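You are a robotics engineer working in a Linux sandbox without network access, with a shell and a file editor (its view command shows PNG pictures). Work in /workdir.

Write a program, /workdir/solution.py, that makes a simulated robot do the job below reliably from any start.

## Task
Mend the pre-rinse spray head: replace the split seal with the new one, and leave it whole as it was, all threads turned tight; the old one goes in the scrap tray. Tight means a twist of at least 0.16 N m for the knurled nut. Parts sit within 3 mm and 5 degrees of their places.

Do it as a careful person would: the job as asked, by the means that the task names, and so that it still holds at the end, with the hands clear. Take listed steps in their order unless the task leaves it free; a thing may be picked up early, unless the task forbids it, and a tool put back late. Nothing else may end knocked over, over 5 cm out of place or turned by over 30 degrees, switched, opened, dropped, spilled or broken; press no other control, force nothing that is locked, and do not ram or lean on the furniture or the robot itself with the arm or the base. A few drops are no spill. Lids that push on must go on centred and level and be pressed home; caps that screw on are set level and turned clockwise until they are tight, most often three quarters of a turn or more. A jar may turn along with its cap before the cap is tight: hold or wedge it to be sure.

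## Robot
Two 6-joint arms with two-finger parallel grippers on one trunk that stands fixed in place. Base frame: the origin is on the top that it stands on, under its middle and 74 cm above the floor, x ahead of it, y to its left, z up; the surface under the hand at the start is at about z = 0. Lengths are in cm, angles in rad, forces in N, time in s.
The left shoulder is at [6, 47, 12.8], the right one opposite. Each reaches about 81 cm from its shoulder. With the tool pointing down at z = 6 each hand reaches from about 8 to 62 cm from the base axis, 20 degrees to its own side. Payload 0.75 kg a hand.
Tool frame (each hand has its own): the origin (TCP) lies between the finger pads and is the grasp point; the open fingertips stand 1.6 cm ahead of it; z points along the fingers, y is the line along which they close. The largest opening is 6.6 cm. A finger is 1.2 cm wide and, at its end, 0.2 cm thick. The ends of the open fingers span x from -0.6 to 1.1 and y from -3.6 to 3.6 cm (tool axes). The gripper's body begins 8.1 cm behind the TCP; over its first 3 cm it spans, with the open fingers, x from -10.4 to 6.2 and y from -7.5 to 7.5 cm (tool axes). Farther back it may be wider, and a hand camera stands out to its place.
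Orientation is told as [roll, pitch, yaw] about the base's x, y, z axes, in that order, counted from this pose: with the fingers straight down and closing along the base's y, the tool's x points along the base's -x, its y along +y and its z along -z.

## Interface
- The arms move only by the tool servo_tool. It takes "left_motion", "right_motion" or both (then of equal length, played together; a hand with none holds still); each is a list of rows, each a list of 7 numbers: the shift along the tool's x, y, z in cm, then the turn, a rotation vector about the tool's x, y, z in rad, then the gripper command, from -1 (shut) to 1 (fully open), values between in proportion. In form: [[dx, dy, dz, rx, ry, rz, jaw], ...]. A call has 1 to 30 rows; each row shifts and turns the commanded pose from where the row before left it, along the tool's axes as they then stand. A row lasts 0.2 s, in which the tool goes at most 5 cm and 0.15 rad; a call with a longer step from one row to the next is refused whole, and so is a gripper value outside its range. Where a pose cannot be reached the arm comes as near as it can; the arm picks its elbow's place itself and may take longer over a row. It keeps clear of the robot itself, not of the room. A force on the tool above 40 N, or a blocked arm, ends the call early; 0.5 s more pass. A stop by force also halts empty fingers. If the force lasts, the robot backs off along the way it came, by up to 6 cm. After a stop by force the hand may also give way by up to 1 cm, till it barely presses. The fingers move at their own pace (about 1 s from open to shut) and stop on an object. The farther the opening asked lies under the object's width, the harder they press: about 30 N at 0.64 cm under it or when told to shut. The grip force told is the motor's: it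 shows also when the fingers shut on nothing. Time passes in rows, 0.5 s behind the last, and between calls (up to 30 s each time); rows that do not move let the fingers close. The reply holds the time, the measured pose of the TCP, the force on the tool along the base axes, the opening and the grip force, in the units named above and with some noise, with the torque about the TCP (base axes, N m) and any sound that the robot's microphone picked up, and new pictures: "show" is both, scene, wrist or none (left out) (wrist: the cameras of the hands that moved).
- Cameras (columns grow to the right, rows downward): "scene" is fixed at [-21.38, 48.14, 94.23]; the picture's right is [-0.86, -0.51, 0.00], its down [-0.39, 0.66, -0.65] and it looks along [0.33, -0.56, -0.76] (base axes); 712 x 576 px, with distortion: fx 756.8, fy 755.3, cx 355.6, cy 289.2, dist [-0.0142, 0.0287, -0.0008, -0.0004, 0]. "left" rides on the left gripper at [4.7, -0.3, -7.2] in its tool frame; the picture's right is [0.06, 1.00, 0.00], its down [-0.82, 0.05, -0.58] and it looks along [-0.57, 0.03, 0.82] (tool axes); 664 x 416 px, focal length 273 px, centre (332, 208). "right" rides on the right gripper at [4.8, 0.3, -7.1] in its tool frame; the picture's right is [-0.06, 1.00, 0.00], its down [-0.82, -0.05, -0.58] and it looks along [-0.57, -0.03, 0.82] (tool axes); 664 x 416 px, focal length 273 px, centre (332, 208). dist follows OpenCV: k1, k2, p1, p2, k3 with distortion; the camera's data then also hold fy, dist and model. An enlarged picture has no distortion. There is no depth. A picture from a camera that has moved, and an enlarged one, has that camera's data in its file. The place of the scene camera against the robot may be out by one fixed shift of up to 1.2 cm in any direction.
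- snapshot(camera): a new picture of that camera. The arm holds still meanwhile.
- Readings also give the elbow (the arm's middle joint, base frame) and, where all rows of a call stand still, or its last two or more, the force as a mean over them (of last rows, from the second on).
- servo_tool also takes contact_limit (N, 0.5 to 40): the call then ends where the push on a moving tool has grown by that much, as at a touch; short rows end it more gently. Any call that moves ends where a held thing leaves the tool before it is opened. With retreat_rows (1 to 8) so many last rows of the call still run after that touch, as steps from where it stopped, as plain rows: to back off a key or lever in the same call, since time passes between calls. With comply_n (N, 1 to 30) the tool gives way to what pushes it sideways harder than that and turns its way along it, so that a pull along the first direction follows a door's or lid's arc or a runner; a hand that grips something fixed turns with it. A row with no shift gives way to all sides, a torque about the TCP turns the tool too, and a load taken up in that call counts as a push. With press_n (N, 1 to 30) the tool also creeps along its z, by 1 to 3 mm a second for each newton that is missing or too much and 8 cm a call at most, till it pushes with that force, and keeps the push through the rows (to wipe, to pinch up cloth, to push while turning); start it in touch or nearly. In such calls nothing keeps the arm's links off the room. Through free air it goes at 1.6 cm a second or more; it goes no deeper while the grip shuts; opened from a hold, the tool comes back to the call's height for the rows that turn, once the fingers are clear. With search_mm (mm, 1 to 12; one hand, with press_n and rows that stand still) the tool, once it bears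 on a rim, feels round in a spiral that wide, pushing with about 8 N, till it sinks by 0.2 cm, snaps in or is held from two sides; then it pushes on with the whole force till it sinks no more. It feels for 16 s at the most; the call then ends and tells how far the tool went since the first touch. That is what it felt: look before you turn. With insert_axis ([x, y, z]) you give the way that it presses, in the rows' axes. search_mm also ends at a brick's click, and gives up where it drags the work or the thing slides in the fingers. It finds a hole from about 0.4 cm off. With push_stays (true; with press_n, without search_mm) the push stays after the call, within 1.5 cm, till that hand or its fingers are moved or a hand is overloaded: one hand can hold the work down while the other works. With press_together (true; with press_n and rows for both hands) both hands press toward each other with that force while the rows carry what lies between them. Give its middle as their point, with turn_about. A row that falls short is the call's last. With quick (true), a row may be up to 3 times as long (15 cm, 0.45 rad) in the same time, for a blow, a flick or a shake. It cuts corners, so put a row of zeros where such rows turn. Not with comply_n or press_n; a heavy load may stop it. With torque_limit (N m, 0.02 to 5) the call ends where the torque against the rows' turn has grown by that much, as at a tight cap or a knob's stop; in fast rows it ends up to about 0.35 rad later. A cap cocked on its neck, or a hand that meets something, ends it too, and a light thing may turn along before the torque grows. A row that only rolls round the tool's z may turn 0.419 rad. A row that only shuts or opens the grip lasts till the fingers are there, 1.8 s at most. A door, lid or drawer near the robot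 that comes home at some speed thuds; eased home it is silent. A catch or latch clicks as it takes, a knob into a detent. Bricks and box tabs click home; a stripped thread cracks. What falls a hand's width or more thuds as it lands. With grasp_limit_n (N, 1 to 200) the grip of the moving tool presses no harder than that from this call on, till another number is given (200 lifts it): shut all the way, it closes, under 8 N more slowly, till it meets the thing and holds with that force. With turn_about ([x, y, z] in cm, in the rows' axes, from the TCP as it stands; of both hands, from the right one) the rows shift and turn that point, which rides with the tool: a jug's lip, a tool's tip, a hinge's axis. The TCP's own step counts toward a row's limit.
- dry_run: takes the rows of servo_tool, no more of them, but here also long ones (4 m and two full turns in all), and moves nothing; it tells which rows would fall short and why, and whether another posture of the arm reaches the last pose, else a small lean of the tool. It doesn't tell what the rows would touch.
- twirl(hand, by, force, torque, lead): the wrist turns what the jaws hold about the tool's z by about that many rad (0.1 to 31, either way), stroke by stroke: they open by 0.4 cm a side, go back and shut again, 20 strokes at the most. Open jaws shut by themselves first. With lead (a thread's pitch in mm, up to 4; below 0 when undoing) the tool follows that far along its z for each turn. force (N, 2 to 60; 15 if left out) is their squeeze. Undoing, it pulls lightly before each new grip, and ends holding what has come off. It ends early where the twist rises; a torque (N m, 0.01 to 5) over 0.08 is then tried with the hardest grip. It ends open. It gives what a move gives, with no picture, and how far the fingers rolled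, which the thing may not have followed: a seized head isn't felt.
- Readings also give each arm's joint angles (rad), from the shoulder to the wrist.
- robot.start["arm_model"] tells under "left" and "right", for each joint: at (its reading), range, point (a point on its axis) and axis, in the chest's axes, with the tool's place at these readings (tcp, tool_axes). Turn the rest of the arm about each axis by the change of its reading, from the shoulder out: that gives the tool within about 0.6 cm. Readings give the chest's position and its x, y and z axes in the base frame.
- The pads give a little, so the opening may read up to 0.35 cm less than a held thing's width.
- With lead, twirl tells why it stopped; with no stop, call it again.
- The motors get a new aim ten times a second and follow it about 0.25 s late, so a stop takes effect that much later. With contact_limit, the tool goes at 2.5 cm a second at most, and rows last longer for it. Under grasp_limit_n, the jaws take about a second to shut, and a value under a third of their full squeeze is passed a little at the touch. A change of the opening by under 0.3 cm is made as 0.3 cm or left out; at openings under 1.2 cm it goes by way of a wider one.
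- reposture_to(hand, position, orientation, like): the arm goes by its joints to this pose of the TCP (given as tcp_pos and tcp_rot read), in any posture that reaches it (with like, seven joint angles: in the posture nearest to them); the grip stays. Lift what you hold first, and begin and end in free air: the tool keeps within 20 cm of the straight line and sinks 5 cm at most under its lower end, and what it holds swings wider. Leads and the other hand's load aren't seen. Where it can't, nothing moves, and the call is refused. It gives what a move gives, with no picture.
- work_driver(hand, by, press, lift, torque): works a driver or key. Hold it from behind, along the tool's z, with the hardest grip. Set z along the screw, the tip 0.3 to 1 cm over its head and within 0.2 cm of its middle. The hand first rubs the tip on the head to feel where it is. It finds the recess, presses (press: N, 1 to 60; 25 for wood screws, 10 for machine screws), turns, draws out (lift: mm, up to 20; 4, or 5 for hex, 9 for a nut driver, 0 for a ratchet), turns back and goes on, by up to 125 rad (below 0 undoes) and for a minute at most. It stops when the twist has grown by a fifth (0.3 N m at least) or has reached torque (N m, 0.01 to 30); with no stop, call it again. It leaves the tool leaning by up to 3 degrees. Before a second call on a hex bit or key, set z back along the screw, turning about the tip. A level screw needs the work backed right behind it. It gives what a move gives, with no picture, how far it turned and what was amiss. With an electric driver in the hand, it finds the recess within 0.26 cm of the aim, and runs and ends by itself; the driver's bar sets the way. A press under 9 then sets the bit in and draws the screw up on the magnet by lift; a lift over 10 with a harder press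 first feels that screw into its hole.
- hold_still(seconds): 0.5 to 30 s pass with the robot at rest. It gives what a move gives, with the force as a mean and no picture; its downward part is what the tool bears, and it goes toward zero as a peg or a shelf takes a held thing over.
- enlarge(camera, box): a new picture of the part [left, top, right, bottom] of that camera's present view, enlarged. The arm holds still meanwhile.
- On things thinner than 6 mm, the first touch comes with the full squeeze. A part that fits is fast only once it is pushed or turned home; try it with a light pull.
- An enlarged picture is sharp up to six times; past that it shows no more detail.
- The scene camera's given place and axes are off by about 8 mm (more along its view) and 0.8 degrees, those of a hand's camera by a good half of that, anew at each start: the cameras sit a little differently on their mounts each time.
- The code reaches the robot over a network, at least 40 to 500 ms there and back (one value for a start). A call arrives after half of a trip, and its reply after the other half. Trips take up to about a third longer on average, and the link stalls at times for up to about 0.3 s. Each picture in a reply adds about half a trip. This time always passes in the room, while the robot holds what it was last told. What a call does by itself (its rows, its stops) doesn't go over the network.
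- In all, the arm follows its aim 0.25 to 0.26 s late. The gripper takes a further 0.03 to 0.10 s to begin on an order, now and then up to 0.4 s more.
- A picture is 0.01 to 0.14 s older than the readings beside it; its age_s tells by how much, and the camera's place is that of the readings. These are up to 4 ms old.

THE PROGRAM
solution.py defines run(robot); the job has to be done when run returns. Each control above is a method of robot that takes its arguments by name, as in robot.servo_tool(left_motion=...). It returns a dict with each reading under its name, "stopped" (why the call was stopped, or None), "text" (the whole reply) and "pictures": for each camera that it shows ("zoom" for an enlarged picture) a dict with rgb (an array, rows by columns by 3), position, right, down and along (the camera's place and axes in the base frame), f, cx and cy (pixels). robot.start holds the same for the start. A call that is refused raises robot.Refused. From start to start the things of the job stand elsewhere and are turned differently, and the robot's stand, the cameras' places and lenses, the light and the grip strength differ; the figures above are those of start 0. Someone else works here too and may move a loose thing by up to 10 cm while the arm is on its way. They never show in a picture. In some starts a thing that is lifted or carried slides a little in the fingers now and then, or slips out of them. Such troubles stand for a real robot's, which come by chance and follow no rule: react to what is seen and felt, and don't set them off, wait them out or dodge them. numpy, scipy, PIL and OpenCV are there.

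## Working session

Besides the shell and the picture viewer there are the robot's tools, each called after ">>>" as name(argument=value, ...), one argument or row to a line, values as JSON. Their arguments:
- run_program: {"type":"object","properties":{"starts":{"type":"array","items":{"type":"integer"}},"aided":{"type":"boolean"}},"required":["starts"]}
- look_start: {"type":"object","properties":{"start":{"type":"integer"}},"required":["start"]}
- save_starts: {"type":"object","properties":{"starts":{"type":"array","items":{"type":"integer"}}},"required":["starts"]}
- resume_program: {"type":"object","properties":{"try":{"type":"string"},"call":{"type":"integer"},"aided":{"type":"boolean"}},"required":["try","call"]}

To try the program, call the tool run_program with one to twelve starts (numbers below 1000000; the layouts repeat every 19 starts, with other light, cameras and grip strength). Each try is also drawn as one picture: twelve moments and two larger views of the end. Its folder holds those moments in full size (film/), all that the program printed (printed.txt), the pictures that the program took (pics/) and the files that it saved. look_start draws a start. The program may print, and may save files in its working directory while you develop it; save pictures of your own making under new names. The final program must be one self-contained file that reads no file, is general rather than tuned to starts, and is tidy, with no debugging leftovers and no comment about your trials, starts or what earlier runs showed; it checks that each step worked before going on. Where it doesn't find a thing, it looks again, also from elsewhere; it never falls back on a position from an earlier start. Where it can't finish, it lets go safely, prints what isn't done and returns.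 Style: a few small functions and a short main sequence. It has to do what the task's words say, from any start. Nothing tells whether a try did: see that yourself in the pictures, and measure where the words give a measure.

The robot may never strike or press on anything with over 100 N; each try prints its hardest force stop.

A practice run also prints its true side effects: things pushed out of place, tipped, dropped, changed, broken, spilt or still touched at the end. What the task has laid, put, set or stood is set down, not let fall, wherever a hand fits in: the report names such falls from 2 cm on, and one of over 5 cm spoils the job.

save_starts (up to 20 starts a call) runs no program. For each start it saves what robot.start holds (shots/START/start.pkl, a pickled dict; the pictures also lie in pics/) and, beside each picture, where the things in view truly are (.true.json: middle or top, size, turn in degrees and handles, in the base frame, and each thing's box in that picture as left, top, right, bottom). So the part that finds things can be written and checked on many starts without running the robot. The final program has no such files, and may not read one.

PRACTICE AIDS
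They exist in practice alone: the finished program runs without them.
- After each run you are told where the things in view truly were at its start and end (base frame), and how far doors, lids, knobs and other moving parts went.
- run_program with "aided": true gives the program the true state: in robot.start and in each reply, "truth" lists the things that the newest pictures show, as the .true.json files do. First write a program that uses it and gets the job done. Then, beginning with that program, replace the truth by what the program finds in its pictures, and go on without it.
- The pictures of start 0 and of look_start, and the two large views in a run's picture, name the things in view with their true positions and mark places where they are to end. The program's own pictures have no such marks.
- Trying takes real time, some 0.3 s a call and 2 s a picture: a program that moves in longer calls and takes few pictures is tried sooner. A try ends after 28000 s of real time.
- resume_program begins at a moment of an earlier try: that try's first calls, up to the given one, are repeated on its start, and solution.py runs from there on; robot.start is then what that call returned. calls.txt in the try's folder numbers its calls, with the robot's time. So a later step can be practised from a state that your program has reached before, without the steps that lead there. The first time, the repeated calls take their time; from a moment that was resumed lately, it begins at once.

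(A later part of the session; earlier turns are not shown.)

```bash
cd /workdir && cat src/b_pictures.py
```

```text
# ---------------------------------------------------------------- pictures
def outward(points, along, out):
    """Unit normals of a flat outline, given a step along it and a step out of it from each point."""
    normal = (along - points)[:, ::-1] * [1, -1]
    return normal * np.sign(((out - points) * normal).sum(axis=1, keepdims=True)) / (norm(normal, axis=1, keepdims=True) + 1e-12)


class Picture:
    def __init__(self, data):
        self.rgb = cv2.GaussianBlur(data["rgb"].astype(np.float32), (0, 0), 0.7)
        red, green, blue = cv2.split(self.rgb)
        self.maps = {"dark": -np.log(self.rgb.max(axis=2) + 8), "blue": (blue - red) / 110,
                     "brass": (green - blue) / 100, "red": (red - green) / 160, "orange": (red - blue) / 250}
        self.maps["any"] = self.maps["dark"]    # for edges that may be darker on either side
        self.focal = np.array([data["f"], data.get("fy", data["f"])])
        self.centre = np.array([data["cx"], data["cy"]]) - 0.5
        axes = Rotation.from_matrix(np.c_[data["right"], data["down"], data["along"]]).as_matrix()
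        self.pose = frame(data["position"], axes)
        self.free = np.zeros(red.shape, np.uint8)
        self.free[4:-4, 4:-4] = 1

    def project(self, points):
        local = apply(inv(self.pose), points)
        return local[..., :2] / np.maximum(local[..., 2:], 0.1) * self.focal + self.centre

    @staticmethod
    def read(layer, pixels, order=1):
        return map_coordinates(layer, [pixels[..., 1], pixels[..., 0]], order=order, mode="nearest")

    def blank(self, points, margin=3):
        """Leave the hull of these points out of all later searches."""
        hull = cv2.convexHull(np.clip(self.project(points), -5000, 5000).astype(np.int32))
        cv2.fillConvexPoly(self.free, hull, 0)
        cv2.polylines(self.free, [hull], True, 0, 2 * margin)

    def bare(self, points, around):
        """Which points show plain bench, judged by the bench around a place."""
        usual, seen = (np.log(np.stack([self.read(layer, pixels) for layer in cv2.split(self.rgb)], axis=-1) + 8)
                       for pixels in (self.project(square(around, 20, 1)), self.project(points)))
        inside = self.read(self.free, self.project(square(around, 20, 1)), 0) > 0
        change = seen - np.median(usual[inside], axis=0)
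        return (np.ptp(change, axis=-1) < 0.2) & (np.abs(change.mean(axis=-1)) < 0.4)

    def trace(self, pose, edges):
        """Pixels and outward unit normals of a shape's edges."""
        pixels, along, out = (self.project(apply(pose, edges[:, :3] + step))
                              for step in (0, 0.002 * edges[:, 3:6], 0.01 * edges[:, 6:]))
        return pixels, outward(pixels, along, out)

    def find_edges(self, colour, pixels, normal, reach):
        """How far along each normal the colour ends, and whether it plainly does."""
        steps = np.arange(-reach - 1, reach + 1.1, 0.5)
        scan = pixels[:, None] + steps[:, None] * normal[:, None]
        across = normal[:, None, ::-1] * [1, -1]
        profile = np.mean([self.read(self.maps[colour], scan + side * across) for side in (-1.5, 0, 1.5)], axis=0)
        drop, steps = profile[:, :-4] - profile[:, 4:], steps[2:-2]
        drop = (np.abs(drop) if colour == "any" else drop) * self.read(self.free, scan[:, 2:-2], 0)
        best = np.argmax(drop * np.exp(-0.5 * (steps / reach) ** 2), axis=1).clip(1, len(steps) - 2)
        before, peak, after = (drop[np.arange(len(best)), best + k] for k in (-1, 0, 1))
        fine = np.clip(0.25 * (before - after) / np.minimum(before - 2 * peak + after, -1e-6), -0.5, 0.5)
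        return steps[best] + fine, peak > 0.06

    def fit(self, outline, guess, spread, reaches=(10, 6, 4, 3, 3)):
        """Lay an outline on the picture; spread tells how far (xy, z, tilt, yaw) may be off the guess.

        Gives the pose and the share of the outline that was found there.
        """
        pose, weight = guess, np.repeat([*spread, BLUR], [2, 1, 2, 1, 1]) ** -2.0
        for reach in reaches:
            sets = [(colour, edges, *self.trace(pose, edges))
                    for colour, edges in outline(apply(inv(pose), self.pose[:3, 3])) if len(edges)]
            edges, pixels, normal = (np.vstack([each[k] for each in sets]) for k in (1, 2, 3))
            offset, plain = map(np.concatenate, zip(*(self.find_edges(c, p, n, reach) for c, _, p, n in sets)))
            visible = self.read(self.free, pixels, 0) > 0
            slope = np.array([((self.project(apply(shifted(pose, step), edges[:, :3])) - pixels) * normal).sum(axis=1)
                              for step in 1e-4 * np.eye(6)]).T / 1e-4
            slope = np.c_[slope, np.ones(len(slope))]
            step, prior = np.zeros(7), np.r_[gap(pose, guess), 0]
            for scale in np.geomspace(reach, max(0.4, reach / 8), 6):
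                trust = (plain & visible) / (1 + ((offset - slope @ step) / scale) ** 2) / max(0.7, scale) ** 2
                step = np.linalg.solve(slope.T @ (trust[:, None] * slope) + np.diag(weight),
                                       slope.T @ (trust * offset) + weight * prior)
            pose = shifted(pose, step)
        found = plain & visible & (np.abs(offset - slope @ step) < 1.2)
        return pose, found.sum() / max(visible.sum(), 0.4 * len(found))

    def guesses(self, thing, around, half, stances=None, count=4):
        """The likeliest poses, with scores, of a thing that stands on the plane of a pose, within a square."""
        grid = square(UP * thing.height, half + 8, CELL)
        pixels = self.project(apply(around, grid))
        sharp, soft = (cv2.GaussianBlur(self.read(self.maps[thing.colour], pixels), (0, 0), size) for size in (1, 4))
        rise_y, rise_x = np.gradient(sharp - soft)    # without the soft edges of shadows
        weight = self.read(self.free, pixels, 0) / (np.hypot(rise_x, rise_y) + 0.03)
        found = []
        for stance in stances or thing.stances:
            stencil = self.stencil(thing, around, stance)
            score = -sum(cv2.filter2D(rise * weight, -1, stencil[..., k].copy(), borderType=cv2.BORDER_CONSTANT)
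                         for k, rise in enumerate((rise_x, rise_y)))
            score[np.abs(grid[..., :2]).max(axis=2) > half] = 0
            for _ in range(count):
                best = np.unravel_index(score.argmax(), score.shape)
                found.append((score[best], around @ level(grid[best], 0) @ stance))
                cv2.circle(score, (int(best[1]), int(best[0])), int(min(1.5, half / 2) / CELL), 0, -1)
        return sorted((each for each in found if each[0] > 0), key=lambda each: -each[0])

    def stencil(self, thing, around, stance):
        """The thing's outline as it falls on the plane of its top: a kernel of outward directions."""
        eye = apply(inv(around), self.pose[:3, 3])
        edges = placed(stance, thing.outline(apply(inv(stance), eye))[0][1])
        flat, along, out = ((point - eye) * (eye[2] - thing.height) / (eye[2] - point[:, 2:]) + eye
                            for point in (edges[:, :3], edges[:, :3] + 0.002 * edges[:, 3:6], edges[:, :3] + 0.01 * edges[:, 6:]))
        cells = np.round(flat[:, :2] / CELL).astype(int)
        size = np.abs(cells).max()
        kernel = np.zeros((2 * size + 1, 2 * size + 1, 2))
        np.add.at(kernel, (cells[:, 1] + size, cells[:, 0] + size), outward(flat[:, :2], along[:, :2], out[:, :2]))
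        return kernel / len(edges)

    def choose(self, thing, guesses, spread):
        """Fit the best few guesses at each place; gives the pose that shows most plainly, or None.

        For each guess, spread tells how far its height and tilt may be off.
        """
        tried, fits = [], []
        for score, guess in guesses:
            if len(tried) < 12 and sum(apart(guess, other) < 2.5 for other in tried) < 4:
                tried.append(guess)
                pose, match = self.fit(thing.outline, guess, (0.5, *spread(guess), 0.2), (5, 4, 3, 2, 2))
                fits += [(score * match ** 4, pose)] * bool(match > thing.plain)
        return max(fits, key=lambda each: each[0], default=(0, None))[1]

    def find(self, thing, around, half, rise, tilt):
        """The pose of a thing that stands near a pose, or None."""
        return self.choose(thing, self.guesses(thing, around, half), lambda guess: (rise, tilt))

    def find_head(self, head, ring, middle, half):
        """The pose of the whole spray head, known by its bumper ring with the blue handle beside it, or None."""
        best, pose = 0.08, None
        for score, guess in self.guesses(ring, level(middle, ring.seat), half, count=6):
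            for yaw in np.arange(-np.pi, np.pi, 0.05):
                trial = level(guess[:3, 3], 0, yaw)
                blue = np.clip([self.read(self.maps["blue"], self.project(apply(trial, [(x, y, 3) for x in range(7, 15)])))
                                for y in (-1, -0.5, 0.5, 1, -3, 3)], 0, 1)
                merit = score * (blue[:4].mean() - blue[4:].mean())
                if merit > best:
                    best, pose = merit, trial
        return None if pose is None else level(pose[:3, 3], 0, heading(self.fit(head.outline, pose, (1, 0.1, 0.005, 0.06))[0]))
```

```bash
cd /workdir && cat src/c_arm.py
```

```text
# ---------------------------------------------------------------- arms
class Arm:
    """One arm. Its true pose is the reading plus an error that is measured in its camera's pictures."""

    def __init__(self, robot, side, sounds):
        self.robot, self.side, self.sounds = robot, side, sounds
        self.model = robot.start["arm_model"][side]
        self.shoulder = np.add(robot.start["chest position"], self.model["point"][1])
        self.rest = hover(self.shoulder + (22, 0, 0), 28)
        self.error, self.doubt, self.slack = np.zeros(6), 0.06, np.zeros(6)
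        self.head_error = None                       # the error when the hand is over the spray head
        self.jaw, self.load, self.held = 1.0, None, None
        self.note(robot.start)
        self.aim = self.read
        self.mount = inv(self.read) @ Picture(robot.start["pictures"][side]).pose

    @property
    def pose(self):
        return shifted(self.read, self.error)

    def note(self, reply):
        self.reply, self.width = reply, reply[self.side + "_grip_width"]
        axes = Rotation.from_euler("xyz", reply[self.side + "_tcp_rot"]).as_matrix() @ DOWN
        self.read = frame(reply[self.side + "_tcp_pos"], axes)
        self.sounds += re.findall("snap|pop", str(reply.get("heard")))

    def stretch(self, pose):
        return norm(apply(pose, (0, 0, -FOREHAND)) - self.shoulder)

    def toward(self, pose):
        """The pose, drawn in toward the shoulder as far as it is out of reach."""
        inward = (self.shoulder - pose[:3, 3]) * (1, 1, 0)
        while self.stretch(pose) > REACH:
            pose = shifted(pose, inward / 200)
        return pose

    def reaches(self, pose, spare=0.0):
        x, y, _ = apply(pose, (0, 0, -FOREHAND)) - self.shoulder
        return self.stretch(pose) < REACH - spare and np.hypot(x, y) > 16 and abs(np.arctan2(y, x) - heading(pose)) < 2.85

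    def jacobian(self):
        link, joints = np.eye(4), []
        for axis, point, rest, angle in zip(self.model["axis"], self.model["point"], self.model["at"],
                                            self.reply[self.side + "_joint angles"]):
            if any(axis):
                joints.append((link[:3, :3] @ axis, apply(link, point)))
                link = link @ frame(point, turn(np.multiply(axis, angle - rest))) @ frame(np.negative(point))
        tcp = apply(link, self.model["tcp"])
        return np.array([np.r_[np.cross(axis, tcp - point), axis] for axis, point in joints]).T

    def servo(self, rows, **options):
        """Play rows, and keep track of what the fingers hold."""
        self.note(self.robot.servo_tool(**{self.side + "_motion": np.array(rows, float).tolist()}, **options))
        stopped = self.reply["stopped"]
        if stopped:
            self.aim = self.read
        if stopped and self.load:
            self.note(self.robot.hold_still(seconds=1))
        if self.load:
            self.load.pose = self.pose @ self.held
            if self.width < self.load.least:
                self.load = None
                raise Retry("it slipped out of the fingers")
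        if stopped and not options.keys() & {"torque_limit", "press_n"} and "left the tool" not in stopped:
            raise Retry(stopped)

    def send(self, step=(0, 0, 0, 0, 0, 0), pace=3.0, **options):
        """Shift and turn the commanded pose by a step given in base axes."""
        step, before, rows = np.array(step, float), self.read, []
        count = int(np.ceil(max(norm(step[:3]) / pace, norm(step[3:]) / 0.12, 1e-6)))
        for row in range(count):
            axes = self.aim[:3, :3].T
            rows.append([*(axes @ step[:3] / count), *(axes @ step[3:] / count), self.jaw])
            self.aim = shifted(self.aim, step / count)
            if len(rows) == 30 or row == count - 1:
                self.servo(rows, **options)
                rows = []
        asked, moved = np.linalg.solve(self.jacobian(), np.c_[step, gap(before, self.read)]).T
        self.slack = np.clip(self.slack + asked - moved, -SLACK, SLACK)
        self.slack = np.where((np.abs(moved) > 0.003) & (asked * moved > 0), np.sign(moved) * SLACK, self.slack)

    def move(self, target, wrist=True, **options):
        """One move toward a true pose, with the dead band of each joint taken up."""
        jacobian, wanted = self.jacobian(), gap(self.pose, target)
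        joints = np.linalg.solve(jacobian, wanted)
        if not wrist:
            joints = np.r_[np.linalg.solve(jacobian[:3, :3], wanted[:3]), 0, 0, 0]
        effect = np.abs(joints) * norm(jacobian[:3], axis=0)
        take_up = (np.sign(joints) * SLACK - self.slack) * np.clip(effect / [0.03, 0.1, 0.03, 1, 1, 1] - 1, 0, 1)
        self.send((wanted if wrist else jacobian @ joints) + jacobian @ take_up, **options)

    def settle(self, target, within=0.06, height=0.2, lean=0.02, tries=10):
        """Trim the pose till it is on the target; the sticky wrist joints are left out of the last trims."""
        for _ in range(tries):
            miss = np.abs(gap(self.pose, target))
            if norm(miss[:2]) < within and miss[2] < height and miss[3:].max() < lean:
                return
            self.move(target, wrist=miss[3:].max() > lean or miss[:3].max() > 0.8)

    def rise(self, height=TRAVEL):
        if self.pose[2, 3] < height - 0.7:
            self.move(shifted(self.pose, UP * (height - self.pose[2, 3])), pace=2)

    def travel(self, target):
        """Go up, across and down to a pose."""
        miss = gap(self.pose, target)
        if norm(miss[:2]) > 1.5 or norm(miss[3:]) > 0.2:
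            self.rise()
            self.move(shifted(target, UP * max(TRAVEL - target[2, 3], 0)))
        self.settle(target, 0.4, 0.5, 0.04, 3)

    def park(self):
        if not self.load:
            self.open_to(6.6)
        self.rise(20)
        self.travel(self.rest)

    def creep(self, target, beyond=0.0, step=0.25):
        """Step down or up to the target, or that far beyond it, unless something holds the hand; tells if it did."""
        way, lag, moving = np.sign(target[2, 3] - self.pose[2, 3]), 0.0, False
        while (left := way * (target[2, 3] - self.pose[2, 3]) + beyond) > 0.08:
            asked, before = min(step, max(left, 0.15)), self.pose[2, 3]
            self.move(shifted(target, UP * (before + way * asked - target[2, 3])), wrist=False)
            moved = way * (self.pose[2, 3] - before)
            moving |= moved > 0.1
            lag = 0.0 if moved > 0.5 * asked else lag + asked - moved
            if lag > (2.4 * step if moving and self.load else 1.7) or -way * self.reply[self.side + "_force"][2] > 22:
                self.send([0, 0, -way * max(lag, 0.6), 0, 0, 0])
                return True
        return False

    def press(self, force, **options):
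        self.servo([[0, 0, 0, 0, 0, 0, self.jaw]] * 8, press_n=force, **options)
        self.aim = self.read

    def roll(self, angle, pace=0.3, **options):
        """Turn the tool about its own axis, clockwise from above if positive; tells how far it got."""
        count, before = int(np.ceil(abs(angle) / pace)), self.read
        self.aim = self.aim @ frame(axes=turn(UP * angle))
        self.servo([[0, 0, 0, 0, 0, angle / count, self.jaw]] * count, **options)
        return gap(before, self.read)[3:] @ before[:3, 2]

    def twist(self):
        return -self.read[:3, 2] @ self.reply[self.side + "_wrist_torque"]

    def open_to(self, width):
        self.load = None
        jaw = float(np.clip(width / 3.3 - 1, -1, 1))
        if jaw != self.jaw:
            self.jaw = jaw
            self.servo([[0, 0, 0, 0, 0, 0, jaw]] * 2)

    def shut_on(self, part, least):
        self.open_to(0)
        if not least < self.width < 2 * part.radius + 0.3:
            raise Retry(f"the fingers shut to {self.width:.1f} cm, not on it")

    def look(self, fingers=False):
        """A picture of the hand's camera at its true pose, by default without the fingers and what they hold."""
        self.send(show="wrist")
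        picture = Picture(self.reply["pictures"][self.side])
        picture.pose = self.pose @ self.mount
        for side in () if fingers else (-1, 1):
            finger = finger_points(self.width) * (1, side, 1)
            picture.blank(apply(self.pose, finger[finger[:, 2] > -5]))
        if self.load:
            self.measure_load(picture)
        return picture

    def calibrate(self):
        """Find how the camera sits on the hand from the fingers in its picture."""
        picture = self.look(fingers=True)
        picture.pose = self.mount
        tool, match = picture.fit(lambda eye: finger_outline(self.width), np.eye(4), (0.5, 0.5, 0.004, 0.008), WIDE)
        if match > 0.7:
            self.mount = inv(tool) @ self.mount
        return match > 0.7

    def correct(self, change):
        """Take it that the tool truly stands at change @ pose."""
        self.error = gap(self.read, change @ self.pose)

    def take(self, part, yaw, fitted):
        """Shut the fingers on a part and note how it sits in them. Rubber keeps its shape while it is fitted."""
        self.shut_on(part, 2 * part.radius - 0.5 if fitted else part.least)
        self.load = part
        self.held = inv(self.pose) @ level(part.pose[:3, 3], part.pose[2, 3], yaw if part.soft else heading(part.pose))
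        self.held[1, 3] = 0

    def carrying_to(self, place):
        """The tool's pose that has the held part at a level place, with the hand facing the same way."""
        return place @ level((0, 0), 0, heading(frame(axes=DOWN) @ self.held)) @ inv(self.held)

    def measure_load(self, picture):
        """See how the part sits in the fingers, and leave it out of the picture."""
        self.load.squash = min(self.width / (2 * self.load.radius) + 0.015, 1) if self.load.soft else 1
        seen = picture.find(self.load, self.pose @ self.held, 0.8, 0.3, 0.08)
        if seen is not None:
            self.held = inv(self.pose) @ seen
        picture.blank(apply(self.pose @ self.held, self.load.hull()), 4)
        self.load.squash = 1
```

```bash
cd /workdir && cat src/d_bench.py
```

```text
# ---------------------------------------------------------------- the work
class Bench:
    def __init__(self, robot):
        self.robot, self.head, self.tray = robot, Head(), Tray()
        self.sounds = []    # the bumper ring pops as it comes off and snaps as it goes home
        self.arms = [Arm(robot, side, self.sounds) for side in ("left", "right")]
        self.parts = self.nut, self.ring, self.face, self.old, self.new = (
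            #    name, colour, radius, bore, height, seat, entry, grip height
            Nut("knurled nut", "brass", 1.27, 0.47, 2.1, 8.9, STUD_TOP, 1.0),
            Rubber("bumper ring", "blue", 2.88, 1.94, 3.36, 6.07, 8.9, 1.45),
            Face("spray face", "dark", 2.33, 0.53, 1.0, 7.9, STUD_TOP, 0.4),
            Rubber("split seal", "dark", 1.8, 1.17, 0.9, 7.0, 7.8, 0.33),
            Rubber("new seal", "red", 1.8, 1.17, 0.9, 7.0, 7.8, 0.33))
        self.fixed = [(np.eye(4), 0, 0, 4.6, 6), (np.eye(4), 0, 0, 3.5, 99)]
        self.fixed += [(level(arm.shoulder, 0), 0, 0, 11, 99) for arm in self.arms]
        self.overview, self.taken = None, []

    # ------------------------------------------------------------ finding things
    def survey(self):
        """Find the spray head, the tray and the new seal."""
        for arm in self.arms:
            arm.park()
            if not any(arm.calibrate() or arm.move(shifted(arm.pose, (-3, 0, -2))) for _ in range(3)):
                print(f"The {arm.side} camera's place is taken as given.")
        self.overview = self.scene()
        self.head.pose = self.search(self.head, lambda view: view.find_head(self.head, self.ring, MIDDLE, 26))
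        arm = self.use(self.nearest(self.head.pose))
        self.over_head(arm, 20)
        self.over_head(arm)
        shift = frame(np.r_[-arm.error[:2], 0])
        arm.correct(shift)
        self.head.pose, self.overview.pose = shift @ self.head.pose, shift @ self.overview.pose
        for arm in sorted(self.arms, key=lambda each: each is not arm):
            for _ in range(2):
                self.over_head(self.use(arm))
        for part in (self.nut, self.ring, self.face, self.old):
            part.pose = self.head.pose @ frame(UP * part.seat)
        for thing in (self.tray, self.new):
            thing.pose = self.search(thing, lambda view: self.spot(view, thing, MIDDLE, 34))

    def scene(self):
        return Picture(self.robot.snapshot(camera="scene")["pictures"]["scene"])

    def spot(self, picture, thing, middle, half, doubt=0.03):
        """Find a loose thing in a picture, in a place where it can lie."""
        others = [part for part in self.parts if part is not thing and part.pose is not None and part.pose[2, 3] < 1]
        solid = self.fixed + self.head.blocks()[1:4] + [part.blocks()[0] for part in others if thing is not self.tray]
        return picture.find(thing, level(middle, 0), half, 0.15 + 10 * doubt, doubt,
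                            lambda pose: room(pose[None, :3, 3], solid) > 0.7)

    def search(self, thing, finder):
        """Look for a thing: in the overview if it is new to us, and then through the hands' cameras."""
        last = level(MIDDLE, 0) if thing.pose is None else thing.pose
        lookouts = [hover((x, y), 22, yaw) for x in (16, 27) for y in (-24, -8, 8, 24) for yaw in (-1.2, 0, 1.2)]
        lookouts.sort(key=lambda pose: apart(pose @ frame((-5, 0, 0)), last))
        for lookout in [None] * (thing.pose is None) + lookouts:
            if lookout is None:
                pose = finder(self.overview)
            else:
                arm = self.use(self.nearest(lookout))
                arm.travel(lookout)
                pose = finder(arm.look())
            if pose is not None and self.nearest(pose).stretch(hover(pose[:3, 3])) < REACH + 5:
                return level(pose[:3, 3], 0, heading(pose))
        raise GiveUp(f"the {thing.name} is nowhere to be seen")

    def register(self, arm):
        """Measure the hand's true pose against the vice; gives the picture."""
        picture, head = arm.look(), self.head
        seen, match = picture.fit(head.outline, head.pose, (0.5, 0.5, max(arm.doubt, 0.02), 0.04))
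        if match < 0.75:
            guesses = [head.pose] + [pose for _, pose in picture.guesses(head, head.pose, 7, 2)]
            fits = [picture.fit(head.outline, guess, (2, 2, max(arm.doubt, 0.02), 0.06), WIDE) for guess in guesses]
            seen, match = max([(seen, match)] + fits, key=lambda each: each[1])
        if match < 0.5:
            raise Retry("the vice isn't plain to see")
        arm.correct(head.pose @ inv(seen))
        arm.doubt, picture.pose = 0.01, arm.pose @ arm.mount
        return picture

    def over_head(self, arm, height=TRAVEL):
        arm.travel(arm.toward(self.head.pose @ hover((PAD, 0), height)))
        picture = self.register(arm)
        arm.head_error = arm.error
        return picture

    def at_head(self, opening):
        """Bring the nearer hand close over the head."""
        arm = self.use(self.nearest(self.head.pose))
        arm.open_to(opening)
        self.over_head(arm)
        self.over_head(arm, 14)
        return arm

    def sight(self, arm, thing, half):
        """Measure a thing on the bench. It lies level, so its seeming tilt and height are the hand's error."""
        seen = self.spot(arm.look(), thing, thing.pose[:3, 3], half, arm.doubt)
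        if seen is None:
            return False
        tcp = arm.pose[:3, 3]
        change = frame(tcp, turn(np.cross(seen[:3, 2], UP))) @ frame(-tcp)
        seen = change @ seen
        arm.correct(frame(-UP * seen[2, 3]) @ change)
        arm.doubt = max(arm.doubt / 2, 0.01)
        thing.pose = level(seen[:3, 3], 0, heading(seen))
        return True

    def follow(self, arm, thing):
        """Measure a thing on the bench; if it has gone, search for it."""
        if not self.sight(arm, thing, 13):
            thing.pose = self.search(thing, lambda view: self.spot(view, thing, thing.pose[:3, 3], 22))
            raise Retry(f"the {thing.name} wasn't where it was last seen")

    def see_fitted(self, picture, part):
        """Measure a part on the stud; tells if it is there. The split seal doesn't show there and is felt for."""
        seat = self.head.pose @ frame(UP * (part.seat + part.play / 2))
        seen = seat if part is self.old else picture.find(part, seat, 0.4, 0.3, 0.03)
        if seen is None:
            seen = picture.find(part, seat @ frame(UP * 0.6), 1.2, 0.6, 0.2)
        if seen is not None:
            part.pose = seen
        return seen is not None

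    def find(self, arm, part):
        """Go and look at a part where it was last; if it isn't there, search."""
        arm.open_to(part.opening)
        if apart(part.pose, self.head.pose) < 4 and part.pose[2, 3] > 5:
            self.over_head(arm)
            if self.see_fitted(self.over_head(arm, 14), part):
                return
        part.pose = level(part.pose[:3, 3], 0, heading(part.pose))
        arm.travel(self.approach(part.grasp(*self.best_grasp(arm, part)), TRAVEL))
        self.follow(arm, part)
        if self.where(part) is self.tray:
            self.follow(arm, self.tray)

    # ------------------------------------------------------------ planning
    def nearest(self, pose):
        return min(self.arms, key=lambda arm: norm(pose[:3, 3] - arm.shoulder))

    def use(self, arm):
        """Clear the bench for one arm."""
        for other in self.arms:
            if other is not arm and apart(other.pose, other.rest) > 3:
                other.park()
        return arm

    def best_arm(self, part, goal):
        """The arm that reaches the part, and if can be its goal too, with the least stretch."""
        def cost(arm):
            here, there = (arm.stretch(hover(thing.pose[:3, 3])) for thing in (part, goal or part))
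            return max(here - REACH, 0), max(here, there)
        return min(self.arms, key=cost)

    def blocks(self, without):
        things = [self.head, self.tray] + [part for part in self.parts if part is not without and not self.fitted(part)]
        return self.fixed + self.taken + [block for thing in things for block in thing.blocks()]

    def fitted(self, part):
        return apart(part.pose, self.head.pose) < 1.5 and part.pose[2, 3] > 5

    def where(self, part):
        """The head or the tray if the part is in its place there, None if it lies on the bench, else the part."""
        x, y, _ = np.abs(apply(inv(self.tray.pose), part.pose[:3, 3]))
        if not self.fitted(part):
            return self.tray if x < 6 and y < 4.5 else None
        miss = gap(self.head.pose @ frame(UP * part.seat), part.pose)
        seated = norm(miss[:2]) < 0.27 and miss[2] < 0.3 + part.play and norm(miss[3:5]) < 0.08
        return self.head if seated else part

    @staticmethod
    def approach(grasp, height):
        """The pose at this height on the way to a grasp along the tool's axis."""
        return grasp @ frame((0, 0, (height - grasp[2, 3]) / grasp[2, 2]))

    def best_grasp(self, arm, part):
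        """The yaw and lean that keep the hand clearest of the other things."""
        hand = np.vstack([hand_points(part.opening) - UP * back for back in (0, 4)])
        choices = [(yaw, lean) for yaw in np.linspace(-1.56, 1.56, 13) for lean in (0, -0.18, 0.18, -0.36, 0.36)]
        poses = [part.grasp(*choice) for choice in choices]
        clear = room(np.array([apply(pose, hand) for pose in poses]), self.blocks(part))
        reached = [arm.reaches(pose) and arm.reaches(self.approach(pose, TRAVEL)) for pose in poses]
        merit = np.minimum(clear, 1.5) - np.abs(choices) @ (0.15, 1.2) + 20 * np.array(reached)
        return choices[merit.argmax()]

    def free_place(self, part, arms):
        """A bare place near the head that these arms reach, with room for the hand."""
        places = square(self.head.pose[:3, 3], 27, 1.5).reshape(-1, 3)
        places = np.array([p for p in places if all(arm.reaches(hover(p), spare=2) for arm in arms)])
        shape = np.vstack([apply(hover((PAD, 0), part.grip + TIP), hand_points(6.6)), part.hull()])
        clear = room(places[:, None] + shape, self.blocks(part))
        bare = self.overview.bare(places[:, None] + square((3, 0, 0), 6, 2).reshape(-1, 3), MIDDLE).mean(axis=1)
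        way = places - self.head.pose[:3, 3]
        aside = norm(way, axis=1) + np.abs(places[:, 0] - MIDDLE[0]) + 4 * np.maximum(way[:, 0] - 8, 0)
        merit = np.minimum(clear, 2.5) + 3 * bare - 0.05 * aside
        return places[merit.argmax()]

    # ------------------------------------------------------------ moving parts
    def bring(self, part, goal=None):
        """Put a part on the head, in the tray or, with no goal, on the bench, and see that it is there."""
        for _ in range(6):
            arm = self.use(next((arm for arm in self.arms if arm.load), self.best_arm(part, goal)))
            if not arm.load:
                self.find(arm, part)
                if self.where(part) is goal:
                    return
                if self.best_arm(part, goal) is not arm:
                    continue
                self.pick(arm, part)
            if goal is None or not arm.reaches(hover(goal.pose[:3, 3])):
                self.lay_down(arm, part, self.arms if goal else [arm])
            elif goal is self.tray:
                self.put_in_tray(arm, part)
            elif tilt_of(arm.held) > ASKEW:
                self.lay_down(arm, part, [arm])
            else:
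                self.fit_on(arm, part)
        raise GiveUp(f"the {part.name} won't stay in its place")

    def pick(self, arm, part):
        fitted = self.fitted(part)
        yaw, lean = (heading(self.head.pose), 0) if fitted else self.best_grasp(arm, part)
        if self.where(part) is self.head and not part.play:
            part.pose[2, 3] = part.seat
        clear = part.height - part.grip + 0.6
        for above in (clear,) if fitted else (clear + 4, clear):
            grasp = part.grasp(yaw, lean)
            if above > clear:
                arm.travel(self.approach(grasp, TRAVEL))
                arm.settle(self.approach(grasp, grasp[2, 3] + above), 0.3, 0.4)
            else:
                arm.settle(shifted(grasp, UP * above), 0.15, 0.3)
            if fitted:
                self.register(arm)
            elif not self.sight(arm, part, 2):
                raise Retry("it is no longer under the hand")
        grasp = part.grasp(yaw, lean)
        arm.settle(shifted(grasp, UP * clear), height=0.3)
        if arm.creep(grasp, step=0.35):
            arm.move(shifted(arm.pose, UP * 0.2), wrist=False)
        elif arm.pose[2, 3] < grasp[2, 3] - 0.1:
            arm.move(grasp, wrist=False)
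        try:
            arm.take(part, yaw, fitted)
        except Retry:
            if part is self.old and arm.width < 2 * part.radius:
                part.pose[2, 3] = 0
            raise
        self.lift(arm, part, fitted)

    def lift(self, arm, part, fitted):
        start = arm.pose
        if not fitted:
            arm.move(shifted(start, UP * 1.5), pace=1)
            arm.move(self.approach(shifted(start, UP * 1.5), TRAVEL), pace=2)
        elif arm.creep(shifted(start, UP * (STUD_TOP + 0.8 - part.pose[2, 3])), step=0.6):
            arm.open_to(part.opening)
            if part is self.nut:
                self.unscrew(4)
            raise Retry("it is stuck on the stud")

    def set_down(self, arm, part, place):
        """Lower the part to a level place till it rests there, and let go."""
        target = arm.carrying_to(place)
        arm.travel(shifted(target, UP * 3))
        arm.settle(shifted(target, UP * 1.2), 0.3, 0.3, 0.03)
        arm.creep(target, beyond=0.15)
        self.release(arm, part)

    def release(self, arm, part):
        """Ease off, so that no fingertip drags as it opens, let go and draw the fingers clear."""
        around = arm.pose
        arm.move(shifted(around, UP * 0.12), wrist=False)
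        arm.open_to(part.opening)
        arm.move(shifted(around, UP * (part.height - part.grip + 1)), wrist=False, pace=1)

    def lay_down(self, arm, part, arms):
        place = self.free_place(part, arms)
        arm.travel(hover(place + (PAD, 0, 0)))
        picture, points = arm.look(), square(place, part.radius + 1, 0.5)
        if (picture.bare(points, place) | (picture.read(picture.free, picture.project(points), 0) == 0)).mean() < 0.93:
            self.taken.append((level(place, 0), 0, 0, 2, 1))
            raise Retry("its place on the bench isn't free")
        self.set_down(arm, part, level(place, 0))

    def put_in_tray(self, arm, part):
        for height in (TRAVEL, TRAVEL, 10):
            arm.travel(hover(self.tray.pose[:3, 3], height))
            self.follow(arm, self.tray)
        self.set_down(arm, part, level(self.tray.pose[:3, 3], self.tray.floor))

    def fit_on(self, arm, part):
        """Line the part up with the stud, lower it to its seat and let go. Where it catches, feel for the way."""
        def at(height):
            return arm.carrying_to(self.head.pose @ frame(UP * height))

        def caught():
            return arm.pose[2, 3] - at(part.seat + part.play)[2, 3] > 0.35

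        arm.error = arm.head_error
        arm.travel(self.head.pose @ hover((PAD, 0)))
        arm.look()
        if tilt_of(arm.held) > ASKEW:
            raise Retry("it sits askew in the fingers")
        for height in sorted({STUD_TOP + 0.8, part.entry + 0.8}, reverse=True):
            arm.settle(at(height), 0.15, 0.3)
            arm.look()
        arm.settle(at(part.entry + 0.6), 0.05, 0.3)
        arm.creep(at(part.seat + part.play), beyond=0.6)
        for _ in range(2):
            if caught():
                arm.press(8, search_mm=3)
        if caught():
            arm.move(at(STUD_TOP + 1), wrist=False, pace=0.6)
            raise Retry("it caught above its seat")
        self.release(arm, part)

    def press_ring(self):
        """Press on the bumper ring's rim with the fingertips till it snaps home."""
        ring = self.ring
        self.bring(ring, self.head)
        arm, rim = self.at_head(ring.radius + ring.bore - 0.3), hover((PAD, 0), ring.seat + ring.height + TIP)
        for above in (1.0, 0.5):
            arm.settle(shifted(self.head.pose @ rim, UP * above), 0.06, 0.15)
        for force in (6, 14, 22, 27, 30):
            if not self.snapped():
                arm.press(force)
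        arm.send([0, 0, 5, 0, 0, 0], pace=1)
        if not self.snapped():
            raise Retry("the ring didn't snap home")

    def snapped(self):
        return self.sounds[-1:] == ["snap"]

    # ------------------------------------------------------------ the nut
    def take_nut(self, arm, yaw):
        """Grip the nut on the stud with the hand turned to this yaw; tells how far it stands above its seat."""
        nut = self.nut
        arm.open_to(nut.opening)
        arm.roll(heading(inv(self.head.pose) @ arm.pose) - yaw + 1e-6, pace=0.4)
        if not self.see_fitted(self.register(arm), nut):
            raise Retry("the nut isn't to be seen on the stud")
        target = self.head.pose @ hover((0, 0), nut.pose[2, 3] + nut.grip + TIP + 0.1, yaw) @ frame((-0.1, 0, 0))
        arm.settle(target, 0.08, 0.2, 0.04, 6)
        arm.shut_on(nut, nut.least)
        return nut.pose[2, 3] - nut.seat

    def unscrew(self, strokes=16):
        """Turn the nut out of its thread; lifting it shows whether that was enough."""
        arm = self.at_head(self.nut.opening)
        for _ in range(strokes):
            self.take_nut(arm, -STROKE / 2)
            arm.roll(-STROKE)
        arm.open_to(self.nut.opening)
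        arm.roll(STROKE / 2)

    def tighten(self):
        """Run the nut down till it meets the face, then turn it on in small steps till the twist is there."""
        arm, friction = self.at_head(self.nut.opening), []
        while True:
            rise = self.take_nut(arm, STROKE / 2)
            if arm.roll(STROKE, torque_limit=0.12) < STROKE - 0.2 and rise < 0.25:
                break
            friction.append(arm.twist())
            if len(friction) > 30:
                raise GiveUp("the nut doesn't run down its thread")
        needed = TWIST + np.clip(np.median(friction or [0.1]), 0.03, 0.2)
        for _ in range(3):
            self.take_nut(arm, STROKE / 4)
            twists = [0.0]
            for _ in range(20):
                arm.roll(0.06)
                twists.append(arm.twist())
                if min(twists[-2:]) > needed:
                    return arm.open_to(self.nut.opening)
        raise GiveUp("the nut doesn't come tight")

    # ------------------------------------------------------------ finishing
    def check(self):
        """See that the split seal still lies in the tray and that the head is whole."""
        self.bring(self.old, self.tray)
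        picture = self.register(self.at_head(6.6))
        for part in (self.ring, self.nut):
            if not self.see_fitted(picture, part) or part.pose[2, 3] > part.seat + 0.3:
                raise Retry(f"the {part.name} doesn't show in its place")
        if not self.snapped():
            self.press_ring()

    def clear(self):
        """Lay down whatever is still held and take the hands away."""
        for arm in self.arms:
            for step in ([lambda: arm.load and self.lay_down(arm, arm.load, [arm]), arm.park]):
                with suppress(GiveUp, self.robot.Refused):
                    persist(step)


def persist(step, *things):
    """Take a step, and begin it afresh where it goes amiss."""
    for _ in range(12):
        try:
            return step(*things)
        except Retry as trouble:
            print(f"Again, since {trouble}.")
    raise GiveUp("the same step went amiss again and again")


def run(robot):
    bench = Bench(robot)
    steps = [("find the things", bench.survey), ("undo the nut", bench.unscrew)]
    steps += [(f"take off the {part.name}", bench.bring, part) for part in (bench.nut, bench.ring, bench.face)]
    steps += [("scrap the split seal", bench.bring, bench.old, bench.tray)]
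    steps += [(f"fit the {part.name}", bench.bring, part, bench.head) for part in (bench.new, bench.face)]
    steps += [("fit the bumper ring", bench.press_ring), ("fit the nut", bench.bring, bench.nut, bench.head),
              ("tighten the nut", bench.tighten), ("check the work", bench.check)]
    try:
        while steps:
            persist(*steps[0][1:])
            steps.pop(0)
        print("The spray head is mended.")
    except (GiveUp, robot.Refused) as trouble:
        print(f"Stopped, since {trouble}. Not done: {', '.join(step[0] for step in steps)}.")
    bench.clear()
```

```bash
cd /workdir && cat src/z_debug.py; cat dev/mk; cat dev/off.py; cat dev/f1.py; cat dev/s2.py; cat dev/ed.py; ls dev; ls
```

```text
# ======== debug harness (not part of the final program)
np.set_printoptions(precision=2,suppress=True,linewidth=200)
def _deg(v): return np.r_[v[:3],np.degrees(v[3:])].round(2)
_S={'n':0}
def _truth(arm,part):
    for t in arm.reply.get('truth') or []:
        if t['name']==part.name: return t
def _wrap(cls,name,after):
    f=getattr(cls,name)
    def g(self,*a,**k):
        r=f(self,*a,**k);after(self,r,*a,**k);return r
    setattr(cls,name,g)
def _pre(cls,name,before):
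    f=getattr(cls,name)
    def g(self,*a,**k):
        before(self,*a,**k);return f(self,*a,**k)
    setattr(cls,name,g)
def _tr(arm,part):
    t=_truth(arm,part)
    return '' if not t else f" true {t.get('centre')} tilt {t.get('tilt')}"
_fit=Picture.fit
def _fit2(self,*a,**k):
    r=_fit(self,*a,**k);_S['m']=max(r[1],_S['m']) if _S.get('in') else r[1];return r
Picture.fit=_fit2
_pre(Picture,'find',lambda *a,**k:_S.update({'m':0,'in':1}))
_wrap(Picture,'find',lambda *a,**k:_S.update({'in':0}))
def _T(): return f"[{_S['n']} {_S['t']:.0f}s]"
_wrap(Arm,'calibrate',lambda s,r:print(' calib',s.side,round(_S['m'],2),s.mount[:3,3]))
_pre(Bench,'register',lambda *a:_S.update(ms=[]))
_wrap(Picture,'fit',lambda s,r,*a,**k:_S.setdefault('ms',[]).append(r[1]) if getattr(a[0],'__self__',None).__class__ is Head else None)
_wrap(Bench,'register',lambda s,r,a:_S.get('quiet') or print('   reg',round(max(_S['ms']),2),'err',_deg(a.error),'z',a.pose[2,3].round(1)))
_wrap(Bench,'sight',lambda s,r,a,t,h:print('   sight',t.name,r,round(_S['m'],2),t.pose[:2,3],'err',_deg(a.error),'z',a.pose[2,3].round(1),_tr(a,t)))
_wrap(Bench,'see_fitted',lambda s,r,p,t:_S.get('quiet') or print('   fitted',t.name,r,round(_S['m'],2),_deg(gap(s.head.pose@frame(UP*t.seat),t.pose))))
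def _ml(a,r,p):
    print('   held',a.load.name,round(_S['m'],2),a.held[:3,3],np.degrees(a.held[:2,2]),'w',a.width,'bel',apply(a.pose@a.held,UP*a.load.height/2),_tr(a,a.load))
_wrap(Arm,'measure_load',_ml)
_wrap(Arm,'creep',lambda a,r,t,**k:print('   creep',r,_deg(gap(t,a.pose))[:3],'F',a.reply[a.side+'_force']))
_wrap(Arm,'shut_on',lambda a,r,p,l:_S.get('quiet') or print('   shut',a.width,a.reply[a.side+'_grasp_force']))
_wrap(Bench,'survey',lambda s,r:print('survey',_T(),s.head.pose[:2,3],np.degrees(heading(s.head.pose)).round(1),'tray',s.tray.pose[:2,3],'seal',s.new.pose[:2,3]))
_wrap(Bench,'best_grasp',lambda s,r,a,p:r!=(0,0) and print('   grasp',np.round(r,2)))
_wrap(Bench,'free_place',lambda s,r,p,a:print('   place',r))
for _n in('pick','lay_down','put_in_tray','fit_on','find'):
    _pre(Bench,_n,lambda s,a,p,*x,_n=_n:print(' ',_n,a.side,p.name,_T()))
_pre(Bench,'take_nut',lambda s,*a:_S.update(quiet=1))
def _tn(s,r,a,y):
    _S['quiet']=0;t=_truth(a,s.nut);print(f'({r:.2f}',end=') ')
_wrap(Bench,'take_nut',_tn)
_wrap(Arm,'twist',lambda a,r:(_S.update(tw=r),print(f'{r:.2f}',end=' ')))
_wrap(Arm,'press',lambda a,r,f,**k:print('   press',f,k,a.pose[:3,3],a.reply[a.side+'_force'],a.reply['stopped']))
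_wrap(Bench,'tighten',lambda s,r:print('\n tight',round(_S['tw'],2),_T()))
import builtins as _b, atexit
_log=[]
def print(*a,end='\n'): _log.append(' '.join(map(str,a))+end)
_run=run
def run(robot):
    try: _run(robot)
    finally:
        txt=''.join(_log);open('log.txt','w').write(txt)
        keep=[l[:80] for l in re.sub('(Again|Stopped), s','\n\\1, s',txt).split('\n') if l.startswith(('The ','Again','Stopped'))]
        _b.print('\n'.join([k for i,k in enumerate(keep) if k not in keep[:i]][-6:]))
import pickle as _pk
class _Proxy:
    def __init__(s,r): s._r=r;s.start=r.start;s.Refused=r.Refused
    def __getattr__(s,k):
        f=getattr(s._r,k)
        def g(**a):
            _S['n']+=1;r=f(**a);_S['t']=r.get('clock',0);_S['truth']=r.get('truth')
            for sd in('left','right'):
                if sd+'_motion' in a:
                    m=np.array(a[sd+'_motion']);_H.append(f"     {_T()} {sd} {len(m)} rows {m[:,:6].sum(0)} jaw {m[-1,6]:.2f} -> {r[sd+'_tcp_pos']} F {r[sd+'_force']} w {r[sd+'_grip_width']} {(r['stopped'] or '')[:70]}")
            if r.get('stopped') and not {'torque_limit','search_mm'}&a.keys(): print('\n'.join(['   STOP']+_H[-5:]))
            snd=[r['heard']] if 'heard' in r else [l for l in r['text'].split('\n') if 'heard' in l.lower()]
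            if snd: print('   SOUND',_T(),snd)
            return r
        return g
_states={};_H=[]
def _dump(b,*a):
    _states[_S['n']]=_pk.dumps(dict(poses=[t.pose for t in (b.head,b.tray,*b.parts)],taken=b.taken,
      arms=[{k:(v.name if k=='load' and v else {x:y for x,y in v.items() if x!='pictures'} if k=='reply' else v) for k,v in vars(m).items() if k!='robot'} for m in b.arms]))
    _S['ov']=vars(b.overview)
for _n in('pick','lay_down','put_in_tray','fit_on','find','unscrew','tighten'): _pre(Bench,_n,_dump)
def restore(robot,folder,n):
    st,ov,start=_pk.load(open(f'/workdir/runs/{folder}/states.pkl','rb'));d=_pk.loads(st[n])
    now=robot.start;robot.start=start;b=Bench(robot);robot.start=now;_S['n']=n
    for t,p in zip((b.head,b.tray,*b.parts),d['poses']):t.pose=p
    b.taken=d.get('taken',[]);b.overview=Picture.__new__(Picture);vars(b.overview).update(ov)
    for m,v in zip(b.arms,d['arms']):
        vars(m).update(v);m.sounds=b.sounds;m.load=next((p for p in b.parts if p.name==v['load']),None)
    return b
_run2=run
def run(robot):
    global _run
    robot=_Proxy(robot);_S['t']=0
    if 'trial' in globals():
        try: trial(robot)
        finally: _b.print(''.join(_log))
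        return
    try: _run2(robot)
    finally: _pk.dump((_states,_S.get('ov'),dict(robot.start)),open('states.pkl','wb'))

import zlib as _z
_finds=[];_init=Picture.__init__
def _init2(p,d): _init(p,d);p._raw=list(d['position']);p._truth=_S.get('truth')
Picture.__init__=_init2
def _keep(p,r,thing,around,half,rise,tilt,*a):
    _finds.append(dict(n=_S['n'],name=thing.name,raw=getattr(p,'_raw',None),pose=p.pose,free=_z.compress(p.free.tobytes()),args=(around,half,rise,tilt),
        squash=getattr(thing,'squash',1),result=r,truth=[t for t in getattr(p,'_truth',None) or [] if t['name']==thing.name]))
_wrap(Picture,'find',_keep)
_run3=run
def run(robot):
    try: _run3(robot)
    finally: _pk.dump(_finds,open('finds.pkl','wb'))
#!/bin/bash
cd /workdir; cat src/a_geometry.py src/b_pictures.py src/c_arm.py src/d_bench.py > solution.py
[ "$1" = final ] || cat src/z_debug.py >> solution.py
[ -n "$1" ] && [ "$1" != final ] && cat "$1" >> solution.py
python3 -c "import ast;ast.parse(open('/workdir/solution.py').read())"; wc -l solution.py
import sys;sys.path.insert(0,'/workdir')
exec(''.join(open(f'/workdir/src/{f}.py').read() for f in('a_geometry','b_pictures')))
from dev.geo import load
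from dev.tile import tile
from dev.shots import *
np.set_printoptions(precision=2,suppress=True,linewidth=200)
_src=open('/workdir/src/d_bench.py').read();_a=_src.index('self.new = (')+11;_b=_src.index('))\n',_a)+2
Rubber=Seal
nut,ring,face,old,new=eval(_src[_a:_b].replace("Rubber(\"bumper","Bumper(\"bumper"))
tray=Tray();head=Head()
def draw(p,outline,pose,im=None,col=(0,255,0),k=1):
    im=cv2.resize(p.rgb[...,::-1].clip(0,255).astype(np.uint8),None,fx=k,fy=k,interpolation=cv2.INTER_CUBIC) if im is None else im
    for _,e in outline(apply(inv(pose),p.pose[:3,3])):
        for u in (p.project(apply(pose,e[:,:3]))+.5)*k-.5: cv2.circle(im,tuple(np.round(u).astype(int)),1 if k>1 else 0,col,-1)
    return im
from dev.off import *
import pickle,sys,zlib,json,glob,os
things={t.name:t for t in (nut,ring,face,old,new,tray)}
_idx={}
def index(run):
    if run not in _idx:
        _idx[run]={}
        for j in glob.glob(f'/workdir/runs/{run}/pics/*.json'):
            if 'true' in j: continue
            d=json.load(open(j));_idx[run].setdefault(tuple(np.round(d['position'],2)),[]).append((j,d))
    return _idx[run]
def finds(run):
    L=pickle.load(open(f'/workdir/runs/{run}/finds.pkl','rb'))
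    for f in L: f['run']=run
    return L
def pic(f):
    c=index(f['run'])[tuple(np.round(f['raw'],2))]
    j,d=min(c,key=lambda e:abs(int(os.path.basename(e[0]).split('_')[0])-f['n']))
    d=dict(d,rgb=cv2.imread(j[:-4]+'png')[...,::-1]);p=Picture(d);p.raw=d['rgb']
    p.pose=f['pose'];p.free=np.frombuffer(zlib.decompress(f['free']),np.uint8).reshape(p.free.shape).copy();return p
def crop(p,at,half,im=None,size=200):
    im=p.raw[...,::-1] if im is None else im;k=im.shape[1]/p.raw.shape[1]
    u=(p.project(np.array(at,float))+.5)*k-.5;r=half*p.focal[0]/norm(np.array(at)-p.pose[:3,3])*k
    M=np.array([[size/2/r,0,size/2-u[0]*size/2/r],[0,size/2/r,size/2-u[1]*size/2/r]])
    return cv2.warpAffine(np.ascontiguousarray(im),M,(size,size),flags=cv2.INTER_CUBIC)
def sheet(ims,cols,labels=None,out='/workdir/dev/t.png'):
    ims=[i.copy() for i in ims]
    for i,l in zip(ims,labels or []): cv2.putText(i,l,(2,12),0,0.42,(0,255,255),1,cv2.LINE_AA)
    ims+=[ims[0]*0]*(-len(ims)%cols)
    cv2.imwrite(out,np.vstack([np.hstack(ims[k:k+cols]) for k in range(0,len(ims),cols)]))
from dev.off import *
import sys,time
for n in map(int,sys.argv[1:]):
    st=start(n);T=truth(n);p=Picture(st['pictures']['scene']);t0=time.time()
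    h=p.find_head(head,ring,MIDDLE,26);s=f'{n} '
    tr=lambda nm:np.array([t for k,t in T.items() if nm in k][0]['centre'][:2]) if any(nm in k for k in T) else np.array([np.nan]*2)
    s+=f"head {None if h is None else (h[:2,3]-tr('nut')).round(1)} {'' if h is None else np.degrees(heading(h)).round()}"
    for t in (tray,new):
        r=p.find(t,level(MIDDLE,0),34,0.45,0.03);s+=f" | {t.name} {None if r is None else (r[:2,3]-tr(t.name)).round(1)}"
    print(s,round(time.time()-t0,1))
def sub(p,*pairs):
    p='/workdir/src/'+p+'.py';s=open(p).read()
    for a,b in pairs:
        assert s.count(a)==1,(p,a,s.count(a))
        s=s.replace(a,b)
    open(p,'w').write(s)
def cut(p,start,end,new):
    p='/workdir/src/'+p+'.py';s=open(p).read()
    a=s.index(start);b=s.index(end,a+1) if end else len(s)
    open(p,'w').write(s[:a]+new+s[b:])
b1.py
b2.py
b3.py
c1.py
core.py
e1.py
ed.py
f1.py
f2.py
f3.py
f4.py
fit0.py
g1.py
g2.py
geo.py
h1.py
handeye.pkl
lag.py
lib0.py
m1.py
mk
n1.py
n2.py
n3.py
n4.py
off.py
plot.py
pr
s1.py
s2.py
sheet.py
sheet0.png
sheet1.png
sheet2.png
sheet3.png
shots.py
t.png
tile.py
tr
util.py
v1.py
v2.py
x1.py
dev
pics
runs
shots
solution.py
src
src_036
start0
```

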